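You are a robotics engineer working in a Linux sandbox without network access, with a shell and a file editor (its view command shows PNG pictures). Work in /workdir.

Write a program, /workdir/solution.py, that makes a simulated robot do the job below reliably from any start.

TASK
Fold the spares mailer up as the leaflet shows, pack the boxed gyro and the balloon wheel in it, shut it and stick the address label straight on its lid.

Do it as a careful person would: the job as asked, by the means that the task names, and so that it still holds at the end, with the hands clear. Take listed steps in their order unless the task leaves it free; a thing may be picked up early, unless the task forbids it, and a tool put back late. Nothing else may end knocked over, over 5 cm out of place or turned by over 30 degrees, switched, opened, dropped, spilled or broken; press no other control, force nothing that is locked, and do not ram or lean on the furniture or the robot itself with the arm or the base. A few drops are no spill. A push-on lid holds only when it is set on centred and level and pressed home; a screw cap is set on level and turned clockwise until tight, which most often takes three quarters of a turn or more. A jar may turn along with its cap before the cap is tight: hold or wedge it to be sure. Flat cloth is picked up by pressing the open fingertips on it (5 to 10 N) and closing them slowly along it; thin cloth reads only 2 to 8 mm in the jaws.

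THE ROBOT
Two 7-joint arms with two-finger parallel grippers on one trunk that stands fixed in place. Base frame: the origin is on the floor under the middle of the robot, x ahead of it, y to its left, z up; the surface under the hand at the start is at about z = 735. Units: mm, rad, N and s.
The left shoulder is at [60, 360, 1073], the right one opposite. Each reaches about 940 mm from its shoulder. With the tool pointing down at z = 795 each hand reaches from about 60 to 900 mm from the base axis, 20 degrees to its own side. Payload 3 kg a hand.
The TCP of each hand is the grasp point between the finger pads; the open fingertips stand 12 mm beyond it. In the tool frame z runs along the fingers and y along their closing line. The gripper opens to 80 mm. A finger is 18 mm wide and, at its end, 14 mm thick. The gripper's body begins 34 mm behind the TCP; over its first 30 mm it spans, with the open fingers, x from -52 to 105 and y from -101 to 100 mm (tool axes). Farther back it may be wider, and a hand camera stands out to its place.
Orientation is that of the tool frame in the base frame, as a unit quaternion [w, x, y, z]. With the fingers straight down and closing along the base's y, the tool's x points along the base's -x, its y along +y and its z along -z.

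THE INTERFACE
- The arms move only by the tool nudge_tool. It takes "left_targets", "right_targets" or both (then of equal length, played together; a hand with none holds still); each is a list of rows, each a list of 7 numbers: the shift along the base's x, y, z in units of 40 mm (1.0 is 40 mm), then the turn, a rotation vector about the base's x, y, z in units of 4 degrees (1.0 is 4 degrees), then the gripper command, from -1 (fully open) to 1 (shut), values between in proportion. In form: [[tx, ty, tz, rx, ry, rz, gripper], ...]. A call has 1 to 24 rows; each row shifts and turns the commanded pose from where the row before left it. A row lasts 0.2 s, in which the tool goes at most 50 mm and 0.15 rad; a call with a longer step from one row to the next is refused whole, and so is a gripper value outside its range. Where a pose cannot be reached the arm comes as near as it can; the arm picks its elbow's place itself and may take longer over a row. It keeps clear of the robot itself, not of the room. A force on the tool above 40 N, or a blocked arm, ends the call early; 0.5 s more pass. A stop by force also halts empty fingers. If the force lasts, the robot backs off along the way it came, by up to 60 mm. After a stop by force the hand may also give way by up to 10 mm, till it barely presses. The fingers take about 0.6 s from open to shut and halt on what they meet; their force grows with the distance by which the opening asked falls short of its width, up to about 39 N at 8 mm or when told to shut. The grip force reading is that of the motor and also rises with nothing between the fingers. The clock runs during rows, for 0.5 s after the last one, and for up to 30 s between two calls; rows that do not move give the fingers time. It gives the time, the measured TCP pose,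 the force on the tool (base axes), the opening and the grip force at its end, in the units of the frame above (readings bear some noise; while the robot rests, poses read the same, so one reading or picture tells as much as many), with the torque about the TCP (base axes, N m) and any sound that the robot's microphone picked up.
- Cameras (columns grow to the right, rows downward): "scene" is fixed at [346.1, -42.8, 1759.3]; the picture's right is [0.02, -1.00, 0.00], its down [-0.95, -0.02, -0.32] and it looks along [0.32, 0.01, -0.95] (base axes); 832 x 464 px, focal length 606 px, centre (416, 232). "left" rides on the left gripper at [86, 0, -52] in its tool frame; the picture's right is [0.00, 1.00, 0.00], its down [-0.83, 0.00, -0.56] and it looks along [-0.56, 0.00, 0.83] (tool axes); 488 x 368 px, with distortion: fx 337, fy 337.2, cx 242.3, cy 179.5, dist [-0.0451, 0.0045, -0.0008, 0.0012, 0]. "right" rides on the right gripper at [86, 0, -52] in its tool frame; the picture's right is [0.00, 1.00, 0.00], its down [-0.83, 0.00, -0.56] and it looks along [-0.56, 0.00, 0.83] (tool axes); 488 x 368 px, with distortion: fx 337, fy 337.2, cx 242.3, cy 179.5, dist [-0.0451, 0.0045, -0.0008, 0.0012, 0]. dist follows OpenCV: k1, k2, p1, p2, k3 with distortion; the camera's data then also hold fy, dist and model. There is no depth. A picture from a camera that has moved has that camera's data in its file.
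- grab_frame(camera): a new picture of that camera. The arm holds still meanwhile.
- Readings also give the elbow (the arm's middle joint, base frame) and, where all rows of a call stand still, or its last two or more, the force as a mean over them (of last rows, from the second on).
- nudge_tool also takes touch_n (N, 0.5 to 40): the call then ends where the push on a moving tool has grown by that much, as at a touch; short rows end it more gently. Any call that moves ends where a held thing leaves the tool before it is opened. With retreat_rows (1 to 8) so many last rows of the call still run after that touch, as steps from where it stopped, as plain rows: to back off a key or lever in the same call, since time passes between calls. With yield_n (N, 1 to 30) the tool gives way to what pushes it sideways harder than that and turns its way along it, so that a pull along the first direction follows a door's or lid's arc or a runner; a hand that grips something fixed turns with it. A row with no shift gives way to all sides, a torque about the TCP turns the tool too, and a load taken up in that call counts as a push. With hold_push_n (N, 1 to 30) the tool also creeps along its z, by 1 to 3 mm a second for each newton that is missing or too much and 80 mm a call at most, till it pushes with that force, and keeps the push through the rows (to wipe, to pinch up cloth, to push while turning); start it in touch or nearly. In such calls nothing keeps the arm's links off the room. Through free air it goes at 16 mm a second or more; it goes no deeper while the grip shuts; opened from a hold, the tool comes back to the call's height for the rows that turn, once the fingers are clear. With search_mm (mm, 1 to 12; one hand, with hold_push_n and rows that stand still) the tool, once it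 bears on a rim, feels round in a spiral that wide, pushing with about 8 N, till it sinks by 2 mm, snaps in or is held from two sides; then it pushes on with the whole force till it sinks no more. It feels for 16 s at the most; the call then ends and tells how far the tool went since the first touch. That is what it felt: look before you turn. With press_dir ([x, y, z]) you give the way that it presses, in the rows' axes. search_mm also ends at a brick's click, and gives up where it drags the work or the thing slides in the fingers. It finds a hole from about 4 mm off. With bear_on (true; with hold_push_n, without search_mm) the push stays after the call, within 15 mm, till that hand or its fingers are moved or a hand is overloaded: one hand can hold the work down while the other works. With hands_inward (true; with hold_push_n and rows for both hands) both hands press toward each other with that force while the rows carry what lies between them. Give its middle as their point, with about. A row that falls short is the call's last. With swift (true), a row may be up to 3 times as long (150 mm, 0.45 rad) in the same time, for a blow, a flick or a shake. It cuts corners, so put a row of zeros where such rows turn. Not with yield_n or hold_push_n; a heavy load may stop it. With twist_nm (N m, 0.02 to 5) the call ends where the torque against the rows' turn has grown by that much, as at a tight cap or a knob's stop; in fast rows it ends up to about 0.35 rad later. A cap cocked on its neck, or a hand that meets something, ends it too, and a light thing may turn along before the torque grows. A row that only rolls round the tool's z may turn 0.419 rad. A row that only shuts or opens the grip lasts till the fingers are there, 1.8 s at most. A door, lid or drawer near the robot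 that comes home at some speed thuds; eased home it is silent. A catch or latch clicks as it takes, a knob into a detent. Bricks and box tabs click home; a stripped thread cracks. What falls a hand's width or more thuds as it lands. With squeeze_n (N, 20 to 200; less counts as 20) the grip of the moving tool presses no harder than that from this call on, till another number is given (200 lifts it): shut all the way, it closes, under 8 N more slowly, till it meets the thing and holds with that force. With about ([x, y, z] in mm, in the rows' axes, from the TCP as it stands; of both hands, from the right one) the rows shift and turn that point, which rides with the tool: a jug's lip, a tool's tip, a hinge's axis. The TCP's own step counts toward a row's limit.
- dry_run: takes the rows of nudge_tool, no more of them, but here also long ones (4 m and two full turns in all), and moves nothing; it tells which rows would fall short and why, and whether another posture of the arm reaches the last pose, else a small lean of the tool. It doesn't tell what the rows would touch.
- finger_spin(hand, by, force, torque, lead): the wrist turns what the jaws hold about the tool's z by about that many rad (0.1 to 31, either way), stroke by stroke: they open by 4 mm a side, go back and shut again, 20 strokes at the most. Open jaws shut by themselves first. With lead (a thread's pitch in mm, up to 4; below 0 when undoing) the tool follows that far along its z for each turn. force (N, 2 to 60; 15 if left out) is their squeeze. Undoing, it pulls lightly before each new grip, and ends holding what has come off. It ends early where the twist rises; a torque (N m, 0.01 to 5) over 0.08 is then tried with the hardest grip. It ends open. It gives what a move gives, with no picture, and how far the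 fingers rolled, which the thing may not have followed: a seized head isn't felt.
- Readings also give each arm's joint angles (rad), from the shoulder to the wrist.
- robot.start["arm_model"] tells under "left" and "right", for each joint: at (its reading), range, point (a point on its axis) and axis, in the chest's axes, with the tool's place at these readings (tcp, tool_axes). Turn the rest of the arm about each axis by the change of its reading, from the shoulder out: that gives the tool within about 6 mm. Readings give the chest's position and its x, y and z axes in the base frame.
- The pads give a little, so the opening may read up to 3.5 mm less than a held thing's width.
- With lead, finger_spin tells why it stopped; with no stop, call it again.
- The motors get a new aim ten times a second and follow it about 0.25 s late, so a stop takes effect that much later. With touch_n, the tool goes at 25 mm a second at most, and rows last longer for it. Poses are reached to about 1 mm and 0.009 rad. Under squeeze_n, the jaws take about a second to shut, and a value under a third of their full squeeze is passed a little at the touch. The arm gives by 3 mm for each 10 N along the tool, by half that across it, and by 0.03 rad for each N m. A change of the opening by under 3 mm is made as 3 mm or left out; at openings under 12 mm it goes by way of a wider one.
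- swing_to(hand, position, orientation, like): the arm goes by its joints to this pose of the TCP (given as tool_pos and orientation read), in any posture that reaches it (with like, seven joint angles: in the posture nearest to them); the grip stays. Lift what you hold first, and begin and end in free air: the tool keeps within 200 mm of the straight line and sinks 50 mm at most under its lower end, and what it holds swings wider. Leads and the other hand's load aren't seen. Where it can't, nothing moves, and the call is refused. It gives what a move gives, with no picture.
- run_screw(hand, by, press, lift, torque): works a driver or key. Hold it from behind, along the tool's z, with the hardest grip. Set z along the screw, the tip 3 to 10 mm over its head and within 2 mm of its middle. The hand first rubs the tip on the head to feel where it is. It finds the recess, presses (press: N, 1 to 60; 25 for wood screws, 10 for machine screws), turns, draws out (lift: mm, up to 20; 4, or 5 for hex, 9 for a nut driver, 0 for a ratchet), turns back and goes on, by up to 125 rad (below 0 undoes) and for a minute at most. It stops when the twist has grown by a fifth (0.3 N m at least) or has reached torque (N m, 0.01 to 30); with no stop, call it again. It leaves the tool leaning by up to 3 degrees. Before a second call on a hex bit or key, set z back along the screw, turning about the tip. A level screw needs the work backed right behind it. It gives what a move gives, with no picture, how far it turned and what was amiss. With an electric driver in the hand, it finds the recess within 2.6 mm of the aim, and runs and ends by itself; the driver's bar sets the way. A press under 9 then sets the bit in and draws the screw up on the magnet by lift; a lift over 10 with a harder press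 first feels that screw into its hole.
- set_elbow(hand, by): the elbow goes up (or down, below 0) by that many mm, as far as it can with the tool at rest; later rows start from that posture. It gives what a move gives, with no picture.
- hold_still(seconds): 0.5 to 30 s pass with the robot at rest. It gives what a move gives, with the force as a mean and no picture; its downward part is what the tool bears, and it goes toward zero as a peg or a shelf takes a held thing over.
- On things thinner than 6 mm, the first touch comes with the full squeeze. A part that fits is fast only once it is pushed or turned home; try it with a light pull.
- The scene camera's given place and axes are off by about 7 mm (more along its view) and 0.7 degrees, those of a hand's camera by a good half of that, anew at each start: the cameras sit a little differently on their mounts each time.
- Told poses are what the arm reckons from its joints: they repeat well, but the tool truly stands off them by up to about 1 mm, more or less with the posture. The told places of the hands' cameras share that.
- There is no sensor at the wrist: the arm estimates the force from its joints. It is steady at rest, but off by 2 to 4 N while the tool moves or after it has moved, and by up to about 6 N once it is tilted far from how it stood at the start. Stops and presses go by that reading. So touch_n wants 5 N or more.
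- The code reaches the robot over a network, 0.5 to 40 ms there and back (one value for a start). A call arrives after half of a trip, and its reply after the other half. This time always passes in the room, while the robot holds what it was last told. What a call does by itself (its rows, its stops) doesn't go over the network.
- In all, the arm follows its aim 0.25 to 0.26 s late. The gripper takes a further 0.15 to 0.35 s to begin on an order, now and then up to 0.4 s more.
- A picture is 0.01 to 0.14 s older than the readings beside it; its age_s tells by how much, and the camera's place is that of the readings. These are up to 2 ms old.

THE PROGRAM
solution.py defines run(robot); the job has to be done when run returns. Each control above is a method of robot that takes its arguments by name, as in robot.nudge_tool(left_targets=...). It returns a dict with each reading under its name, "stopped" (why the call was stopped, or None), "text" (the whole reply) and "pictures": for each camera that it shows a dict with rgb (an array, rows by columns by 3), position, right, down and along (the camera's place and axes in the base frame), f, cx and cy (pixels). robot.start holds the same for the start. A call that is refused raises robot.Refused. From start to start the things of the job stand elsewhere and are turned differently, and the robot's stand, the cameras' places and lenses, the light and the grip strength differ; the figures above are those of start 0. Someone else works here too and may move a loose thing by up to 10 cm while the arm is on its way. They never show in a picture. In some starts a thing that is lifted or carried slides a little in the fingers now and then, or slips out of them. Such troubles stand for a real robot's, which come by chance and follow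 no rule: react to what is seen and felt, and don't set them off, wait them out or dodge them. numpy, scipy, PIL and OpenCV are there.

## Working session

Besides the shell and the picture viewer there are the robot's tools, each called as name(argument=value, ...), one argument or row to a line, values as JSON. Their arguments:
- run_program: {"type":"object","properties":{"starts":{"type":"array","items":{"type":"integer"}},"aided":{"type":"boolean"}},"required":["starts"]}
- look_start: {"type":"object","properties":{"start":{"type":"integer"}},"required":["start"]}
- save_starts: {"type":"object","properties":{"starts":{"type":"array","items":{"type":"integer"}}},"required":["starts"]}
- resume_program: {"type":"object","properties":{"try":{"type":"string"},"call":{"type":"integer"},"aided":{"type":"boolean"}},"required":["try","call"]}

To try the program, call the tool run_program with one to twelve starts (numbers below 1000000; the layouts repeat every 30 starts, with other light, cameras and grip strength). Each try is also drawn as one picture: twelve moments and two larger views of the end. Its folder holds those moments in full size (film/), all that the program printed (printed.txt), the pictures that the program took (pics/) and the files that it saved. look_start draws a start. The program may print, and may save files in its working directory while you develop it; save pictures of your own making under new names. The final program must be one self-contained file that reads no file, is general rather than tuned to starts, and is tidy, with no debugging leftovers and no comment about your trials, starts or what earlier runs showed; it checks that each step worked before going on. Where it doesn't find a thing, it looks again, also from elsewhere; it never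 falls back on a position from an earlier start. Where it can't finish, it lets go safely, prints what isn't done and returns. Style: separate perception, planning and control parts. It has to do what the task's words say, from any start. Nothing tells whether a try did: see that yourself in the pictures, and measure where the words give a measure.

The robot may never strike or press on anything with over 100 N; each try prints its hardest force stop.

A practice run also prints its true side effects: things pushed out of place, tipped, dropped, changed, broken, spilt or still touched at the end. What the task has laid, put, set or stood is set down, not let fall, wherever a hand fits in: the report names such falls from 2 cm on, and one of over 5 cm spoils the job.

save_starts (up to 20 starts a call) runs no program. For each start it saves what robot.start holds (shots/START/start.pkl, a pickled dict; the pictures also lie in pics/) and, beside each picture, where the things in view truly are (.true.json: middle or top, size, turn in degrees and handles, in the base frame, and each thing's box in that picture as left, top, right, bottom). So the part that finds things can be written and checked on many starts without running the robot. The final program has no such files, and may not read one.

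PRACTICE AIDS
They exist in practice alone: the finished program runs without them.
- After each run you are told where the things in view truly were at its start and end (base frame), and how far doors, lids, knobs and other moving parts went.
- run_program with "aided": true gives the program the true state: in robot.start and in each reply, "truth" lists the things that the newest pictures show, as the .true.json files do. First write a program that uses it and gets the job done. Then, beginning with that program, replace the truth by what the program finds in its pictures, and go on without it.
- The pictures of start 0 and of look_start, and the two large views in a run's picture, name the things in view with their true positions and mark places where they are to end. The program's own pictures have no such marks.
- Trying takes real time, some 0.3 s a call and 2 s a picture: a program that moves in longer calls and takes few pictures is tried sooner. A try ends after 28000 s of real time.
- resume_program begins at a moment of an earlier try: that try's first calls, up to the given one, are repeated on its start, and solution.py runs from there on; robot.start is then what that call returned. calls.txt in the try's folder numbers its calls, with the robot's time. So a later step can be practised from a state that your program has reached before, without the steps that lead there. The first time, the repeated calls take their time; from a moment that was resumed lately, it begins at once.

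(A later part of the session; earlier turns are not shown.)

```bash
cd /workdir; R=runs/092_start6112; ls $R/pics/*.png | xargs -n1 basename | tr '\n' ' '; echo; awk '{printf "%s:%s%s ", $1,$2,substr($4,1,1)}' $R/calls.txt; echo; ls $R/film
```

```text
000_left.png 000_right.png 000_scene.png 003_left.png 004_right.png 008_left.png 009_right.png 012_left.png 013_right.png 017_left.png 018_right.png 030_left.png 031_right.png 036_left.png 037_right.png 047_left.png 048_right.png 072_left.png 073_right.png 096_left.png 097_right.png 117_left.png 118_right.png 139_left.png 140_right.png 158_left.png 159_right.png 
1:1.3n 2:2.4h 3:2.4g 4:2.4g 5:5.4n 6:6.4h 7:6.4g 8:6.5g 9:8.4n 10:9.4h 11:9.4g 12:9.4g 13:11.3n 14:12.3h 15:12.3g 16:12.4g 17:16.9n 18:18.3n 19:20.6n 20:22.9n 21:23.8n 22:25.3n 23:27.1n 24:28.1h 25:28.1g 26:28.1g 27:33.1n 28:34.1h 29:35.1h 30:35.2g 31:35.2g 32:36.8n 33:39.1n 34:43.0n 35:44.4n 36:48.5n 37:49.5h 38:49.5g 39:49.5g 40:51.2n 41:55.1s 42:56.4s 43:61.7n 44:62.9s 45:65.0n 46:66.1n 47:67.0n 48:70.7n 49:72.4n 50:73.4n 51:78.9h 52:80.6n 53:83.2n 54:86.5n 55:88.6n 56:89.7h 57:89.7g 58:89.7g 59:91.2s 60:93.7n 61:95.8n 62:96.5n 63:99.2n 64:101.3n 65:103.8n 66:105.0n 67:106.5h 68:107.6n 69:109.1h 70:118.6h 71:120.7n 72:122.4n 73:126.5n 74:128.6n 75:129.6h 76:129.6g 77:129.6g 78:134.7n 79:136.6n 80:137.7n 81:138.4n 82:139.3n 83:144.0n 84:146.0n 85:147.2n 86:148.3n 87:150.8n 88:152.0n 89:153.5n 90:154.8n 91:156.1n 92:158.1n 93:159.1h 94:159.1g 95:159.1g 96:163.0n 97:164.9n 98:166.0n 99:166.7n 100:167.6n 101:171.5n 102:172.8n 103:173.7n 104:174.6n 105:175.5n 106:178.0n 107:179.2n 108:180.7n 109:182.0n 110:183.2n 111:185.1n 112:186.1h 113:186.1g 114:186.1g 115:190.1n 116:192.0n 117:192.9n 118:193.8n 119:197.8n 120:199.1n 121:200.0n 122:200.9n 123:203.4n 124:204.6n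 125:206.2n 126:207.5n 127:208.6n 128:210.5n 129:211.5h 130:211.5g 131:211.6g 132:212.8n 133:214.1n 134:214.8n 135:216.1n 
00_0s.png
01_17s.png
02_28s.png
03_44s.png
04_62s.png
05_79s.png
06_94s.png
07_119s.png
08_144s.png
09_173s.png
10_192s.png
11_216s.png
```

View /workdir/runs/092_start6112/film.png

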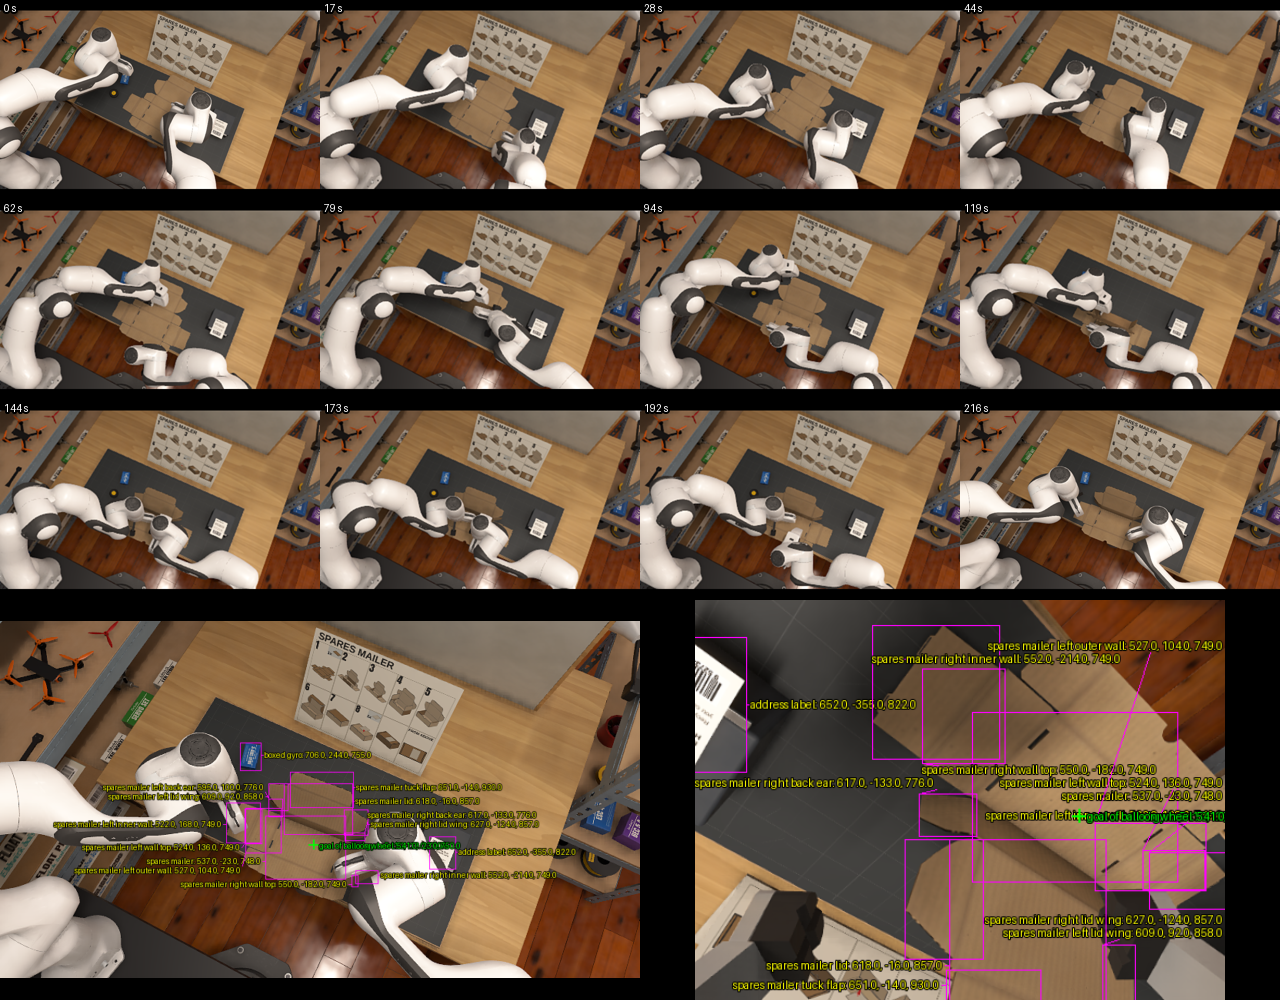

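```bash
cd /workdir && ls runs | tail -30 && cmp solution.py tmp/v3/solution_final.py && echo same && wc -l solution.py src/*.py
```

```text
090_start118
090_start119
090_start120
090_start121
090_start122
090_start123
091_start124
091_start125
091_start126
091_start127
091_start128
091_start129
091_start130
091_start131
091_start132
091_start133
091_start134
091_start136
092_start1007
092_start10196
092_start11217
092_start12238
092_start2028
092_start3049
092_start4070
092_start5091
092_start6112
092_start7133
092_start8154
092_start9175
same
  1893 solution.py
   212 src/a_base.py
   294 src/b_percep.py
   247 src/d_control.py
   589 src/e_plan.py
   551 src/f_job.py
  3786 total
```

```bash
cd /workdir && cat dev/final_pics.py; d=$(ls -d runs/092*6112* 2>/dev/null); echo $d; ls $d; cat $d/printed.txt; sed -n 55,135p $d/calls.txt | cut -c1-220
```

```text
import sys,glob,json,os,cv2,numpy as np
tiles=[]
for r in sorted(glob.glob(f'/workdir/runs/{sys.argv[1]}_start*')):
    fs=[f for f in sorted(glob.glob(r+'/pics/[0-9]*.png')) if '/000' not in f]
    n=lambda f:int(os.path.basename(f)[:3])
    # last left picture before the two-hand look that precedes the longest gap late in the run
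    gaps=[(n(b)-n(a),i) for i,(a,b) in enumerate(zip(fs,fs[1:])) if n(a)>n(fs[-1])*0.6]
    i=max(gaps)[1]
    pair=[cv2.imread(f)[20:300,60:430] for f in (fs[i-2],fs[-5])]
    t=cv2.resize(np.hstack(pair),None,fx=0.66,fy=0.66,interpolation=cv2.INTER_AREA)
    cv2.putText(t,r.split('_')[-1],(4,14),0,0.5,(0,255,255),1); tiles.append(t)
while len(tiles)%3: tiles.append(0*tiles[0])
cv2.imwrite('/workdir/tmp/m.png',np.vstack([np.hstack(tiles[k:k+3]) for k in range(0,len(tiles),3)]))
runs/092_start6112
calls.txt
film
film.png
pics
printed.txt
solution.py
Stopped while raising the front wall: the front wall does not come up.
Not done: raising the front wall, taking it in the left hand, folding the right ears, locking the right wall, taking it in the right hand, folding the left ears, locking the left wall, letting go of the tray, packing the gyro, packing the wheel, creasing the left wing, creasing the right wing, bending the tuck flap, shutting the lid, peeling the label, sticking the label on
55 88.6 s nudge_tool
56 89.7 s hold_still
57 89.7 s grab_frame
58 89.7 s grab_frame
59 91.2 s set_elbow
60 93.7 s nudge_tool
61 95.8 s nudge_tool
62 96.5 s nudge_tool
63 99.2 s nudge_tool
64 101.3 s nudge_tool
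65 103.8 s nudge_tool
66 105.0 s nudge_tool
67 106.5 s hold_still
68 107.6 s nudge_tool
69 109.1 s hold_still
70 118.6 s hold_still
71 120.7 s nudge_tool
72 122.4 s nudge_tool
73 126.5 s nudge_tool
74 128.6 s nudge_tool
75 129.6 s hold_still
76 129.6 s grab_frame
77 129.6 s grab_frame
78 134.7 s nudge_tool
79 136.6 s nudge_tool
80 137.7 s nudge_tool
81 138.4 s nudge_tool
82 139.3 s nudge_tool
83 144.0 s nudge_tool
84 146.0 s nudge_tool
85 147.2 s nudge_tool
86 148.3 s nudge_tool
87 150.8 s nudge_tool
88 152.0 s nudge_tool
89 153.5 s nudge_tool
90 154.8 s nudge_tool
91 156.1 s nudge_tool
92 158.1 s nudge_tool
93 159.1 s hold_still
94 159.1 s grab_frame
95 159.1 s grab_frame
96 163.0 s nudge_tool
97 164.9 s nudge_tool
98 166.0 s nudge_tool
99 166.7 s nudge_tool
100 167.6 s nudge_tool
101 171.5 s nudge_tool
102 172.8 s nudge_tool
103 173.7 s nudge_tool
104 174.6 s nudge_tool
105 175.5 s nudge_tool
106 178.0 s nudge_tool
107 179.2 s nudge_tool
108 180.7 s nudge_tool
109 182.0 s nudge_tool
110 183.2 s nudge_tool
111 185.1 s nudge_tool
112 186.1 s hold_still
113 186.1 s grab_frame
114 186.1 s grab_frame
115 190.1 s nudge_tool
116 192.0 s nudge_tool
117 192.9 s nudge_tool
118 193.8 s nudge_tool
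119 197.8 s nudge_tool
120 199.1 s nudge_tool
121 200.0 s nudge_tool
122 200.9 s nudge_tool
123 203.4 s nudge_tool
124 204.6 s nudge_tool
125 206.2 s nudge_tool
126 207.5 s nudge_tool
127 208.6 s nudge_tool
128 210.5 s nudge_tool
129 211.5 s hold_still
130 211.5 s grab_frame
131 211.6 s grab_frame
132 212.8 s nudge_tool
133 214.1 s nudge_tool
134 214.8 s nudge_tool
135 216.1 s nudge_tool
```

```bash
cd /workdir && sed -n 1,215p src/f_job.py
```

```text
# ----------------------------------------------------------------------- job

WORK_AREA = ((430, 900), (-650, 650))
STATION_FROM_BOARD = -118
SIDE_PANELS = ("front ear", "back ear", "outer", "top", "inner")
TABS = 2
HOLDING_FORCE = 16
TRIES = 3


class Job:
    """The steps of the job, each with the look or the feel that shows it has worked.

    The right arm works with its elbow out, which keeps its wrist bent and the arms apart. The left
    one has a shelf beside it and keeps its elbow up.
    """

    def __init__(self, robot):
        self.arms = Arms(robot)
        self.mounts = {}
        self.box = {}
        self.packed = []
        self.station = None

    def steps(self):
        return [
            ("finding the things", self.survey),
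            ("placing the blank", self.place_blank),
            ("raising the back wall", self.raise_back_wall),
            ("creasing the back wall", self.crease_back_wall),
            ("raising the front wall", self.raise_front_wall),
            ("taking it in the left hand", self.hold_for_right_side),
            ("folding the right ears", lambda: self.fold_ears("right")),
            ("locking the right wall", lambda: self.lock_side_wall("right")),
            ("taking it in the right hand", self.hold_for_left_side),
            ("folding the left ears", lambda: self.fold_ears("left")),
            ("locking the left wall", lambda: self.lock_side_wall("left")),
            ("letting go of the tray", self.leave_tray),
            ("packing the gyro", lambda: self.pack(GYRO, 45)),
            ("packing the wheel", lambda: self.pack(WHEEL, 52)),
            ("creasing the left wing", self.crease_left_wing),
            ("creasing the right wing", self.crease_right_wing),
            ("bending the tuck flap", self.bend_tuck_flap),
            ("shutting the lid", self.shut_lid),
            ("peeling the label", self.peel_label),
            ("sticking the label on", self.stick_label),
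        ]

    # looking

    def plan(self, kind, hand, *more):
        return kind(Frame.of(self.box), hand, *more)

    def look(self, *hands):
        self.arms.wait(0.5)
        return [View(hand, self.arms.shoot(hand), self.mounts) for hand in hands]

    def look_from(self, poses):
        self.arms.move_both({hand: Leg(pose) for hand, pose in poses.items()})
        return self.look(*poses)

    def look_around(self, hands, *places):
        """Views of the mailer from some of a LookPlan's places."""
        return [view for place in places
                for view in self.look_from({hand: place(self.plan(LookPlan, hand)) for hand in hands})]

    def track(self, views, loose=(), reach=12):
        """Bring the mailer's state up to date; loose gives the creases whose angles are in doubt."""
        spread = {"x": 8, "y": 8, "yaw": 3, **dict(loose)}
        fit = Fit(MAILER, self.box, spread, views, reach)
        if fit.support() < 0.4:
            refits = [Fit(MAILER, guess, spread, views, 20) for guess in nearby(self.box)]
            fit = max(fit, *refits, key=Fit.support)
        if fit.support() < 0.3:
            raise Trouble("the mailer is not where or how it should be")
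        self.box = fit.state

    def track_blank(self, views):
        self.box = search(MAILER, views, around(self.box, 130))[0]
        self.track(views)

    def swing_elbow(self, hand, swivel, place=LookPlan.aloft):
        pose = place(self.plan(LookPlan, hand))
        self.arms.move(hand, Leg(pose))
        self.arms.swing(hand, pose, swivel)

    def straighten_left_arm(self):
        """Unwind the left shoulder, with the elbow upright or, where the shelf is near, a little inward."""
        self.swing_elbow("left", np.interp(self.box["y"], (-100, -20), (ELBOW_IN, 0)), LookPlan.overhead)

    # the flat blank

    def survey(self):
        front = Frame.on_board(565, 0)
        for poses in zip(*(LookPlan(front, hand).overviews() for hand in HANDS)):
            self.mounts = {camera: np.zeros(len(Fit.MOUNT_SPREAD)) for camera in HANDS}
            views = self.look_from(dict(zip(HANDS, poses)))
            self.box, score = search(MAILER, views, WORK_AREA)
            if score > 0.3 and self.measure_blank(views):
                return
        raise Trouble("the mailer and its board were not found")

    def measure_blank(self, views):
        """Closer looks tell where the blank and its board lie and how the cameras sit, or that it is not there."""
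        for poses in zip(*(self.plan(LookPlan, hand).calibration() for hand in HANDS)):
            views = views + self.look_from(dict(zip(HANDS, poses)))
        fit = Fit(MAILER, self.box, {"x": 20, "y": 20, "yaw": 5}, views, 20, HANDS)
        board = find(BOARD, views, around(self.box, 200))
        if fit.support() < 0.5 or board is None:
            return False
        self.box, self.station = fit.state, Frame.of(board).moved((STATION_FROM_BOARD, 0, 0))
        return True

    def place_blank(self):
        """Push the blank until its front wall overhangs the board, where a finger gets under it."""
        for _ in range(2 * TRIES):
            u, v, _ = self.station.local(Frame.of(self.box).origin)
            if abs(v) > 30:
                hand = "left" if v > 0 else "right"
                self.arms.move(hand, *self.plan(PushPlan, hand).inward(abs(v), self.station))
            elif -10 < u < 6 and abs(self.box["yaw"] - self.station.state()["yaw"]) < 3:
                return
            else:
                self.push_lengthwise(self.station.moved((0, v, 0)))
            self.track_blank(self.look_around(HANDS, LookPlan.corner))
        raise Trouble("the blank would not slide into place")

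    def push_lengthwise(self, goal):
        plans = {hand: self.plan(PushPlan, hand) for hand in HANDS}
        self.arms.move_both({hand: plans[hand].hover(goal) for hand in HANDS})
        self.arms.wait(0.5)
        if Fit(MAILER, self.box, {"x": 1, "y": 1}, self.look(*HANDS), 3).support() < 0.3:
            self.arms.move_both({hand: Leg(plans[hand].hover(goal).poses[0]) for hand in HANDS})
            return
        for legs in zip(*(plans[hand].lengthwise(goal) for hand in HANDS)):
            self.arms.move_both(dict(zip(HANDS, legs)))

    def raise_back_wall(self):
        arms = self.arms
        self.swing_elbow("right", ELBOW_MIDWAY)
        arms.turn_elbow("right", ELBOW_OUT)
        front, rear = self.plan(BackWallPlan, "right"), self.plan(BackWallPlan, "left")
        arms.move_both({"right": front.to_front_edge(), "left": rear.to_pin()})
        arms.turn_elbow("right", ELBOW_OUT)
        arms.move("left", rear.pin())
        arms.bear_down("left", 23)
        arms.move("right", *front.lift_base())
        arms.wait(5)
        arms.move("right", front.lower_base())
        arms.move_both({"right": front.around_base(), "left": rear.unpin()})
        arms.move("right", *front.tip_base_down())
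        self.box["back"] = 48
        self.track(self.look(*HANDS), {"back": 8, "lid": 3}, 20)
        if self.box["back"] < 30:
            raise Trouble("the back wall did not come up")

    def crease_back_wall(self):
        """Card springs back, so the wall is folded far over to come to rest upright."""
        arms = self.arms
        for _ in range(TRIES):
            front, rear = self.plan(BackWallPlan, "right"), self.plan(BackWallPlan, "left")
            arms.turn_elbow("right", ELBOW_OUT)
            arms.move_both({"right": front.to_base(), "left": rear.to_rear()})
            arms.move("right", front.hold_base())
            arms.bear_down("right", 23)
            with suppress(Blocked):
                arms.move("left", *rear.overfold())
                for angle in (165, 170):
                    if arms.force("left") < 30:
                        arms.move("left", rear.overfold_to(angle))
                        arms.wait(1)
            arms.wait(9)
            arms.move("left", *rear.release())
            arms.move("right", front.off_base())
            self.box.update({"back": 89, "lid": -23, "left back ear": -30, "right back ear": -30})
            self.track(self.look(*HANDS), {"back": 5, "lid": 10, "left back ear": 10, "right back ear": 10})
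            if self.box["back"] > 81:
                return
            arms.move("left", rear.around_lid())
        raise Trouble("the back wall does not stay upright")

    # the tray

    def raise_front_wall(self):
        arms = self.arms
        for _ in range(TRIES):
            holder, lifter = self.plan(FrontWallPlan, "left"), self.plan(FrontWallPlan, "right")
            arms.turn_elbow("right", ELBOW_OUT)
            angle = max(self.box.get("front", 0) - 6, 0)
            arms.move_both({"right": lifter.to_edge(angle), "left": holder.to_base()})
            arms.move("left", holder.hold_base())
            arms.bear_down("left", 28)
            pinched = False
            with suppress(Blocked):
                arms.move("right", *lifter.raise_wall(angle))
                arms.bear_down("left", 14)
                pinched = arms.pinch("right", 1)
            arms.move("left", holder.off_base())
            if pinched:
                self.box["front"] = 90
                self.slide_box("right", 0, 0)
                return
            arms.move("right", *lifter.let_go())
            self.box["front"] = 25
            self.track(self.look_around(HANDS, LookPlan.corner), {"front": 20, "lid": 5})
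        raise Trouble("the front wall does not come up")

    def slide_box(self, holder, u, v):
        """The hand that holds the front wall slides the box to u, v from the station and presses it down."""
        self.box.update(self.station.moved((u, v, 0)).state())
        self.arms.move(holder, *self.plan(FrontWallPlan, holder).slide())
        self.arms.bear_down(holder, HOLDING_FORCE)
```

```bash
cd /workdir && sed -n 1,250p src/e_plan.py
```

```text
# ------------------------------------------------------------------ planning

DOWN = np.diag([-1.0, 1.0, -1.0])
PALM = 34.0
ELBOW_LOW, ELBOW_OUT, ELBOW_MIDWAY, ELBOW_UP, ELBOW_IN = 80, 60, 38, 18, -5


class Plan:
    """Poses of one hand in a frame, mirrored so that v counts toward the hand's own side."""

    def __init__(self, frame, hand):
        self.frame, self.hand, self.side = frame, hand, SIDE[hand]

    def at(self, u, v, z, opening, spin=0, back=0, out=0, point=(0, 0, 12)):
        """The pose that puts a point of the tool at u, v, z.

        From pointing down with its camera toward the robot, the hand spins its camera to its own
        side, then leans away from the robot (back) and to its own side (out).
        """
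        side = self.side
        axes = self.frame.axes @ rot_x(-side * out) @ rot_y(back) @ rot_z(-side * spin) @ DOWN
        offset = axes @ (point[0], side * point[1], point[2])
        return Pose(self.frame.point((u, side * v, z)) - offset, axes, opening)

    def shifted(self, pose, u, v, z):
        return pose._replace(position=pose.position + self.frame.axes @ (u, self.side * v, z))


class LookPlan(Plan):
    """Places for a hand's camera."""

    def overviews(self):
        return [self.at(-10, 190, 380, OPEN, back=15), self.at(90, 150, 380, OPEN, back=15),
                self.at(10, 200, 330, OPEN, back=10, out=-20), self.at(-50, 170, 300, OPEN, back=20)]

    def calibration(self):
        return [self.at(70, 190, 260, OPEN, 90, out=-15), self.corner(),
                self.at(-10, 140, 260, OPEN, back=15)]

    def side_views(self):
        return [self.at(60, 320, 280, OPEN, back=10), self.at(130, 330, 330, OPEN, back=10, out=-15),
                self.at(-30, 230, 330, OPEN, back=5), self.at(60, 280, 300, OPEN, 90)]

    def aloft(self):
        return self.at(0, 230, 270, OPEN, 40)

    def overhead(self):
        return self.at(0, 20, 230, OPEN, 40)

    def corner(self):
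        return self.at(-20, 190, 170, OPEN, 40)

    def beside(self):
        return self.at(10, 210, 190, OPEN, 90)

    def across(self):
        return self.at(0, 135, 190, OPEN, 90)

    def above(self):
        return self.at(-20, 0, 170, OPEN, back=8)

    def above_aslant(self):
        return self.at(-15, 25, 185, OPEN, 35, 8)

    def behind(self):
        return self.at(90, 70, 200, OPEN, 150)

    def behind_aslant(self):
        return self.at(60, 100, 190, OPEN, 120)


class PushPlan(Plan):
    """Sliding the flat blank with shut fingertips against its edges."""

    def _tip(self, edge, gap, z):
        return self.at(edge * (66 + gap), 185, z, SHUT, spin=-90)

    def edge_toward(self, goal):
        """1 if this side has to be pushed on its rear edge to reach the goal, -1 for its front edge."""
        return 1 if goal.local(self.frame.point((0, self.side * 185, 0)))[0] > -3 else -1

    def hover(self, goal):
        return Leg(self._tip(self.edge_toward(goal), 8, 120), self._tip(self.edge_toward(goal), 8, 50))

    def lengthwise(self, goal):
        edge, end = self.edge_toward(goal), PushPlan(goal, self.hand)
        return [Leg(self._tip(edge, 8, 4), step=15),
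                Leg(self._tip(edge, 8, -1.5), self._tip(edge, 0, -1.5), step=GENTLE),
                Leg(end._tip(edge, 0, -1.5), step=5), Leg(end._tip(edge, 5, 0), end._tip(edge, 5, 120))]

    def inward(self, distance, station):
        """Push on the side wall's end or, if the hand would come near the feeder there, on the front ear."""
        near = max(station.local(self.frame.point((u, self.side * v, 0)))[0] for u, v in ((0, 345), (27, 260)))
        u, touch = (-25, 237) if near < 74 else (-80, 162)

        def tip(v, z):
            return self.at(u, touch + v, z, SHUT)
        return [Leg(tip(9, 120), tip(9, 4)), Leg(tip(9, -1.5), tip(-3, -1.5), step=GENTLE),
                Leg(tip(-distance, -1.5), step=5), Leg(tip(5 - distance, 0), tip(5 - distance, 120))]


class BackWallPlan(Plan):
    """Creasing the back wall: one hand works from the front and one from the rear."""

    def _pin(self, z):
        return self.at(101, 60, z, SHUT, 180, 25, 10, (7, -10, 12))

    def to_pin(self):
        return Leg(self.at(90, 150, 120, SHUT, 60), self._pin(60), self._pin(6))

    def pin(self):
        return Leg(self._pin(-6), step=GENTLE)

    def unpin(self):
        return Leg(self.at(110, 70, 40, SHUT, 180, 15, 10), self.at(150, 120, 200, SHUT, 180),
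                   self.at(205, 160, 205, OPEN, 165))

    def to_front_edge(self):
        return Leg(self.at(-105, 90, 120, SHUT, 15), self.at(-140, 75, 30, SHUT, 15, -8, -12),
                   self.at(-140, 75, -15, SHUT, 15, -14, -12))

    def _under_base(self, angle):
        v, out = np.interp(angle, (45, 90), (75, 84)), np.interp(angle, (20, 60, 100), (-12, 14, 26))
        radius, u, along = (170.5, 56.5, -10) if angle < 66 else (148, 55, 12)
        return self.at(u - radius * cos(angle), v, radius * sin(angle), SHUT, 15, -24, out, (-9, 9, along))

    def lift_base(self):
        return [Leg(self.shifted(self._under_base(0), -10, 0, -7), *map(self._under_base, (0, 2, 4, 7, 10, 14, 20)),
                    step=8),
                Leg(*map(self._under_base, range(30, 81, 10))), Leg(*map(self._under_base, (90, 103)))]

    def lower_base(self):
        return Leg(*map(self._under_base, (90, 80, 70, 60, 50, 45)))

    def _over_base(self, u, z):
        return self.at(u, 40, z, SHUT, back=-5)

    def around_base(self):
        return Leg(self.at(-97, 65, 97, SHUT, 10, -15), self._over_base(-108, 172), self._over_base(-40, 175))

    def tip_base_down(self):
        """Laying the base flat again raises the back wall and the lid."""
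        arc = [self._over_base(56.5 - 150 * cos(a), 150 * sin(a) + 4) for a in (60, 50, 40, 30, 20, 10, 3)]
        return [Leg(*arc, step=20), self.off_base()]

    def _on_base(self, z):
        return self.at(-48, 0, z, OPEN, back=-20, point=(7, 0, 12))

    def to_base(self):
        return Leg(self._on_base(40), self._on_base(6))

    def hold_base(self):
        return Leg(self._on_base(-6), step=GENTLE)

    def off_base(self):
        return Leg(self.at(-70, 20, 50, OPEN, back=-15), self.at(-70, 150, 170, OPEN, 40))

    def _behind(self, u, z, back, spin=180, v=99, out=10):
        return self.at(u, v, z, OPEN, spin, back, out, (-9, 46, 12))

    def _on_wall(self, angle):
        return self._behind(56.5 + 46 * cos(angle) + 1.5 * sin(angle), 46 * sin(angle) - 1.5 * cos(angle),
                            25, 180, np.interp(angle, (100, 125), (99, 78)),
                            np.interp(angle, (105, 135), (10, 2)))

    def around_lid(self):
        return Leg(self.at(205, 200, 240, OPEN, 160))

    def to_rear(self):
        return Leg(self._behind(228, 170, 0, 160, 105), self._behind(228, 40, 0, 160, 105))

    def overfold(self):
        return [Leg(self._behind(195, 35, 5, 170), self._behind(150, 35, 18), self._behind(100, 42, 25),
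                    self._on_wall(80), self._on_wall(90), step=22),
                Leg(*map(self._on_wall, (100, 110, 120, 135)), step=6),
                Leg(*map(self._on_wall, (145, 150, 155, 160)), step=2.5)]

    def overfold_to(self, angle):
        return Leg(self._on_wall(angle), step=GENTLE)

    def release(self):
        return [Leg(*map(self._on_wall, (135, 125, 110, 95)), step=12),
                Leg(self._behind(110, 50, 20), self._behind(160, 80, 10), step=20),
                Leg(self.at(185, 170, 260, OPEN, 180), self.at(70, 220, 240, OPEN, 90))]


class FrontWallPlan(Plan):
    """Raising the front wall, and holding the box by it."""

    GRIP_AT = {"left": 80, "right": 68}

    def _on_base(self, z):
        return self.at(-10, 85, z, OPEN, -12)

    def to_base(self):
        return Leg(self.at(-10, 150, 220, OPEN, -12), self._on_base(100), self._on_base(5))

    def hold_base(self):
        return Leg(self._on_base(-6), step=GENTLE)

    def off_base(self):
        return Leg(self.at(-10, 120, 90, OPEN, -12), self.at(-30, 170, 130, OPEN, 40))

    def _at_edge(self, angle):
        return self.at(-56.5 - 57.5 * cos(angle), self.GRIP_AT[self.hand], 57.5 * sin(angle), 44, 90, -24,
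                       np.interp(angle, (45, 70), (-8, 0)), (0, -22, 0))

    def to_edge(self, angle):
        above = self.at(-110, self.GRIP_AT[self.hand], 45 + angle, 44, 90, -12, -8)
        return Leg(self.at(-100, 80, 120, 44, 90), above, self.shifted(self._at_edge(angle), -8, 0, 20))

    def astride(self, opening, z=30.0):
        return self.at(-56.5 + 0.03 * z, self.GRIP_AT[self.hand], z, opening, 90, 2)

    def raise_wall(self, angle):
        """Lift the wall by its edge from this angle on; the box gives way a little to the rear."""
        angles = [angle] + [a for a in (5, 10, 20, 30, 45, 60, 75) if a > angle]
        return [Leg(self.shifted(self._at_edge(angle), -6, 0, 0), step=15),
                Leg(*map(self._at_edge, angles), self.shifted(self.astride(44), 4, 0, 0), step=8),
                Leg(*(self.shifted(self.astride(opening), 4, 0, 0) for opening in (30, 16)))]

    def take(self):
        return Leg(self.at(-60, 140, 110, 40, 90), self.astride(40, 80), self.astride(40))

    def slide(self):
        return [Leg(self.astride(SHUT, 30.5), step=10), Leg(self.astride(SHUT, 28), step=GENTLE)]

    def let_go(self):
        """The light tray may cling to a finger, so the hand first rises slowly."""
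        return [Leg(self.astride(40, 28)), Leg(self.astride(40, 45), step=4), Leg(self.astride(40, 90), step=15),
                Leg(self.at(-50, 190, 130, OPEN, 90))]


class SideWallPlan(Plan):
    """Folding in the two ears of one side, then rolling its wall over them into the slots."""

    EAR_OVERFOLD = 158

    def _hook(self, u, v, opening=OPEN, raised=0):
        return self.at(u, v, np.interp(u, (30, 97), (22, 30)), opening, 90,
                       np.interp(u, (50, 97), (0, -11)), 30, (0, opening / 2, 12 + raised))

    def _back_ear(self, angle, z=None):
        z = np.interp(angle, (100, 125, 150), (35, 22, 12)) if z is None else z
        along = np.interp(angle, (70, 95), (0, 12))
        return self.at(58 - 42 * sin(angle) + 1.5 * cos(angle), 95 + 42 * cos(angle) + 1.5 * sin(angle),
                       z + 0.85 * (12 - along), OPEN, 0, np.interp(angle, (20, 90), (-30, -22)), 0,
                       (np.interp(angle, (80, 100), (9, -9)), -53, along))
```

```bash
cd /workdir && ls runs/092_start6112/pics | grep png | tr '\n' ' '; cat dev/mont.py; cat dev/lg.sh; cat build.py
```

```text
000_left.png 000_right.png 000_scene.png 003_left.png 004_right.png 008_left.png 009_right.png 012_left.png 013_right.png 017_left.png 018_right.png 030_left.png 031_right.png 036_left.png 037_right.png 047_left.png 048_right.png 072_left.png 073_right.png 096_left.png 097_right.png 117_left.png 118_right.png 139_left.png 140_right.png 158_left.png 159_right.png import sys,cv2,numpy as np
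# usage: mont.py out cols scale files...
out,cols,sc=sys.argv[1],int(sys.argv[2]),float(sys.argv[3])
ims=[]
for f in sys.argv[4:]:
    im=cv2.imread(f); im=cv2.resize(im,None,fx=sc,fy=sc,interpolation=cv2.INTER_CUBIC if sc>1 else cv2.INTER_AREA)
    cv2.putText(im,f.split('/')[-1][:-4],(5,18),0,0.6,(0,255,255),2); ims.append(im)
H=max(i.shape[0] for i in ims);W=max(i.shape[1] for i in ims)
ims=[np.pad(i,((0,H-i.shape[0]),(0,W-i.shape[1]),(0,0))) for i in ims]
while len(ims)%cols: ims.append(ims[0]*0)
cv2.imwrite(out,np.vstack([np.hstack(ims[i:i+cols]) for i in range(0,len(ims),cols)]))
#!/bin/bash
# lg.sh RUN from-pattern [n lines]
grep -A${3:-60} -m1 "$2" /workdir/runs/$1/log.txt | grep -v "^[0-9]* t[0-9]* [a-z_]*:[0-9]* w [-0-9,]* y[-0-9]* t[0-9]*   |" | sed 's/gyro\[[^]]*\]//; s/wheel\[[^]]*\]//; s/  */ /g; s/lock_side_wall/lsw/; s/the commanded po.*//' | cut -c1-${4:-170}
# usage: build.py final | dev [stop step] | resume RUNDIR step [stop step]
import sys,glob,pickle,base64
a=sys.argv[1:]; s=''.join(open(f).read() for f in sorted(glob.glob('/workdir/src/*.py')))
if a[0]!='final':
    s+=open('/workdir/dev/hooks.py').read(); stop=None; res='None'
    if a[0]=='resume':
        d=glob.glob('/workdir/runs/'+a[1]+'/**/dev.pkl',recursive=True)[0]; S=pickle.load(open(d,'rb'))['states']; k=[n for n in S if a[2] in n][0]
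        res='pickle.loads(base64.b64decode(%r))'%base64.b64encode(S[k]); print('resume',k,'call',pickle.loads(S[k])['n']); stop=a[3] if len(a)>3 else None
    elif len(a)>1: stop=a[1]
    s+='_STOP=%r\n_RESUME=%s\n'%(stop,res)
compile(s,'solution.py','exec'); open('/workdir/solution.py','w').write(s)
```

```bash
cd /workdir && p=runs/092_start6112/pics; python3 dev/mont.py tmp/m.png 3 1 $p/096_left.png $p/097_right.png $p/117_left.png $p/118_right.png $p/140_right.png $p/159_right.png; python3 build.py dev "taking it in the left hand"
```

```text
(no output)
```

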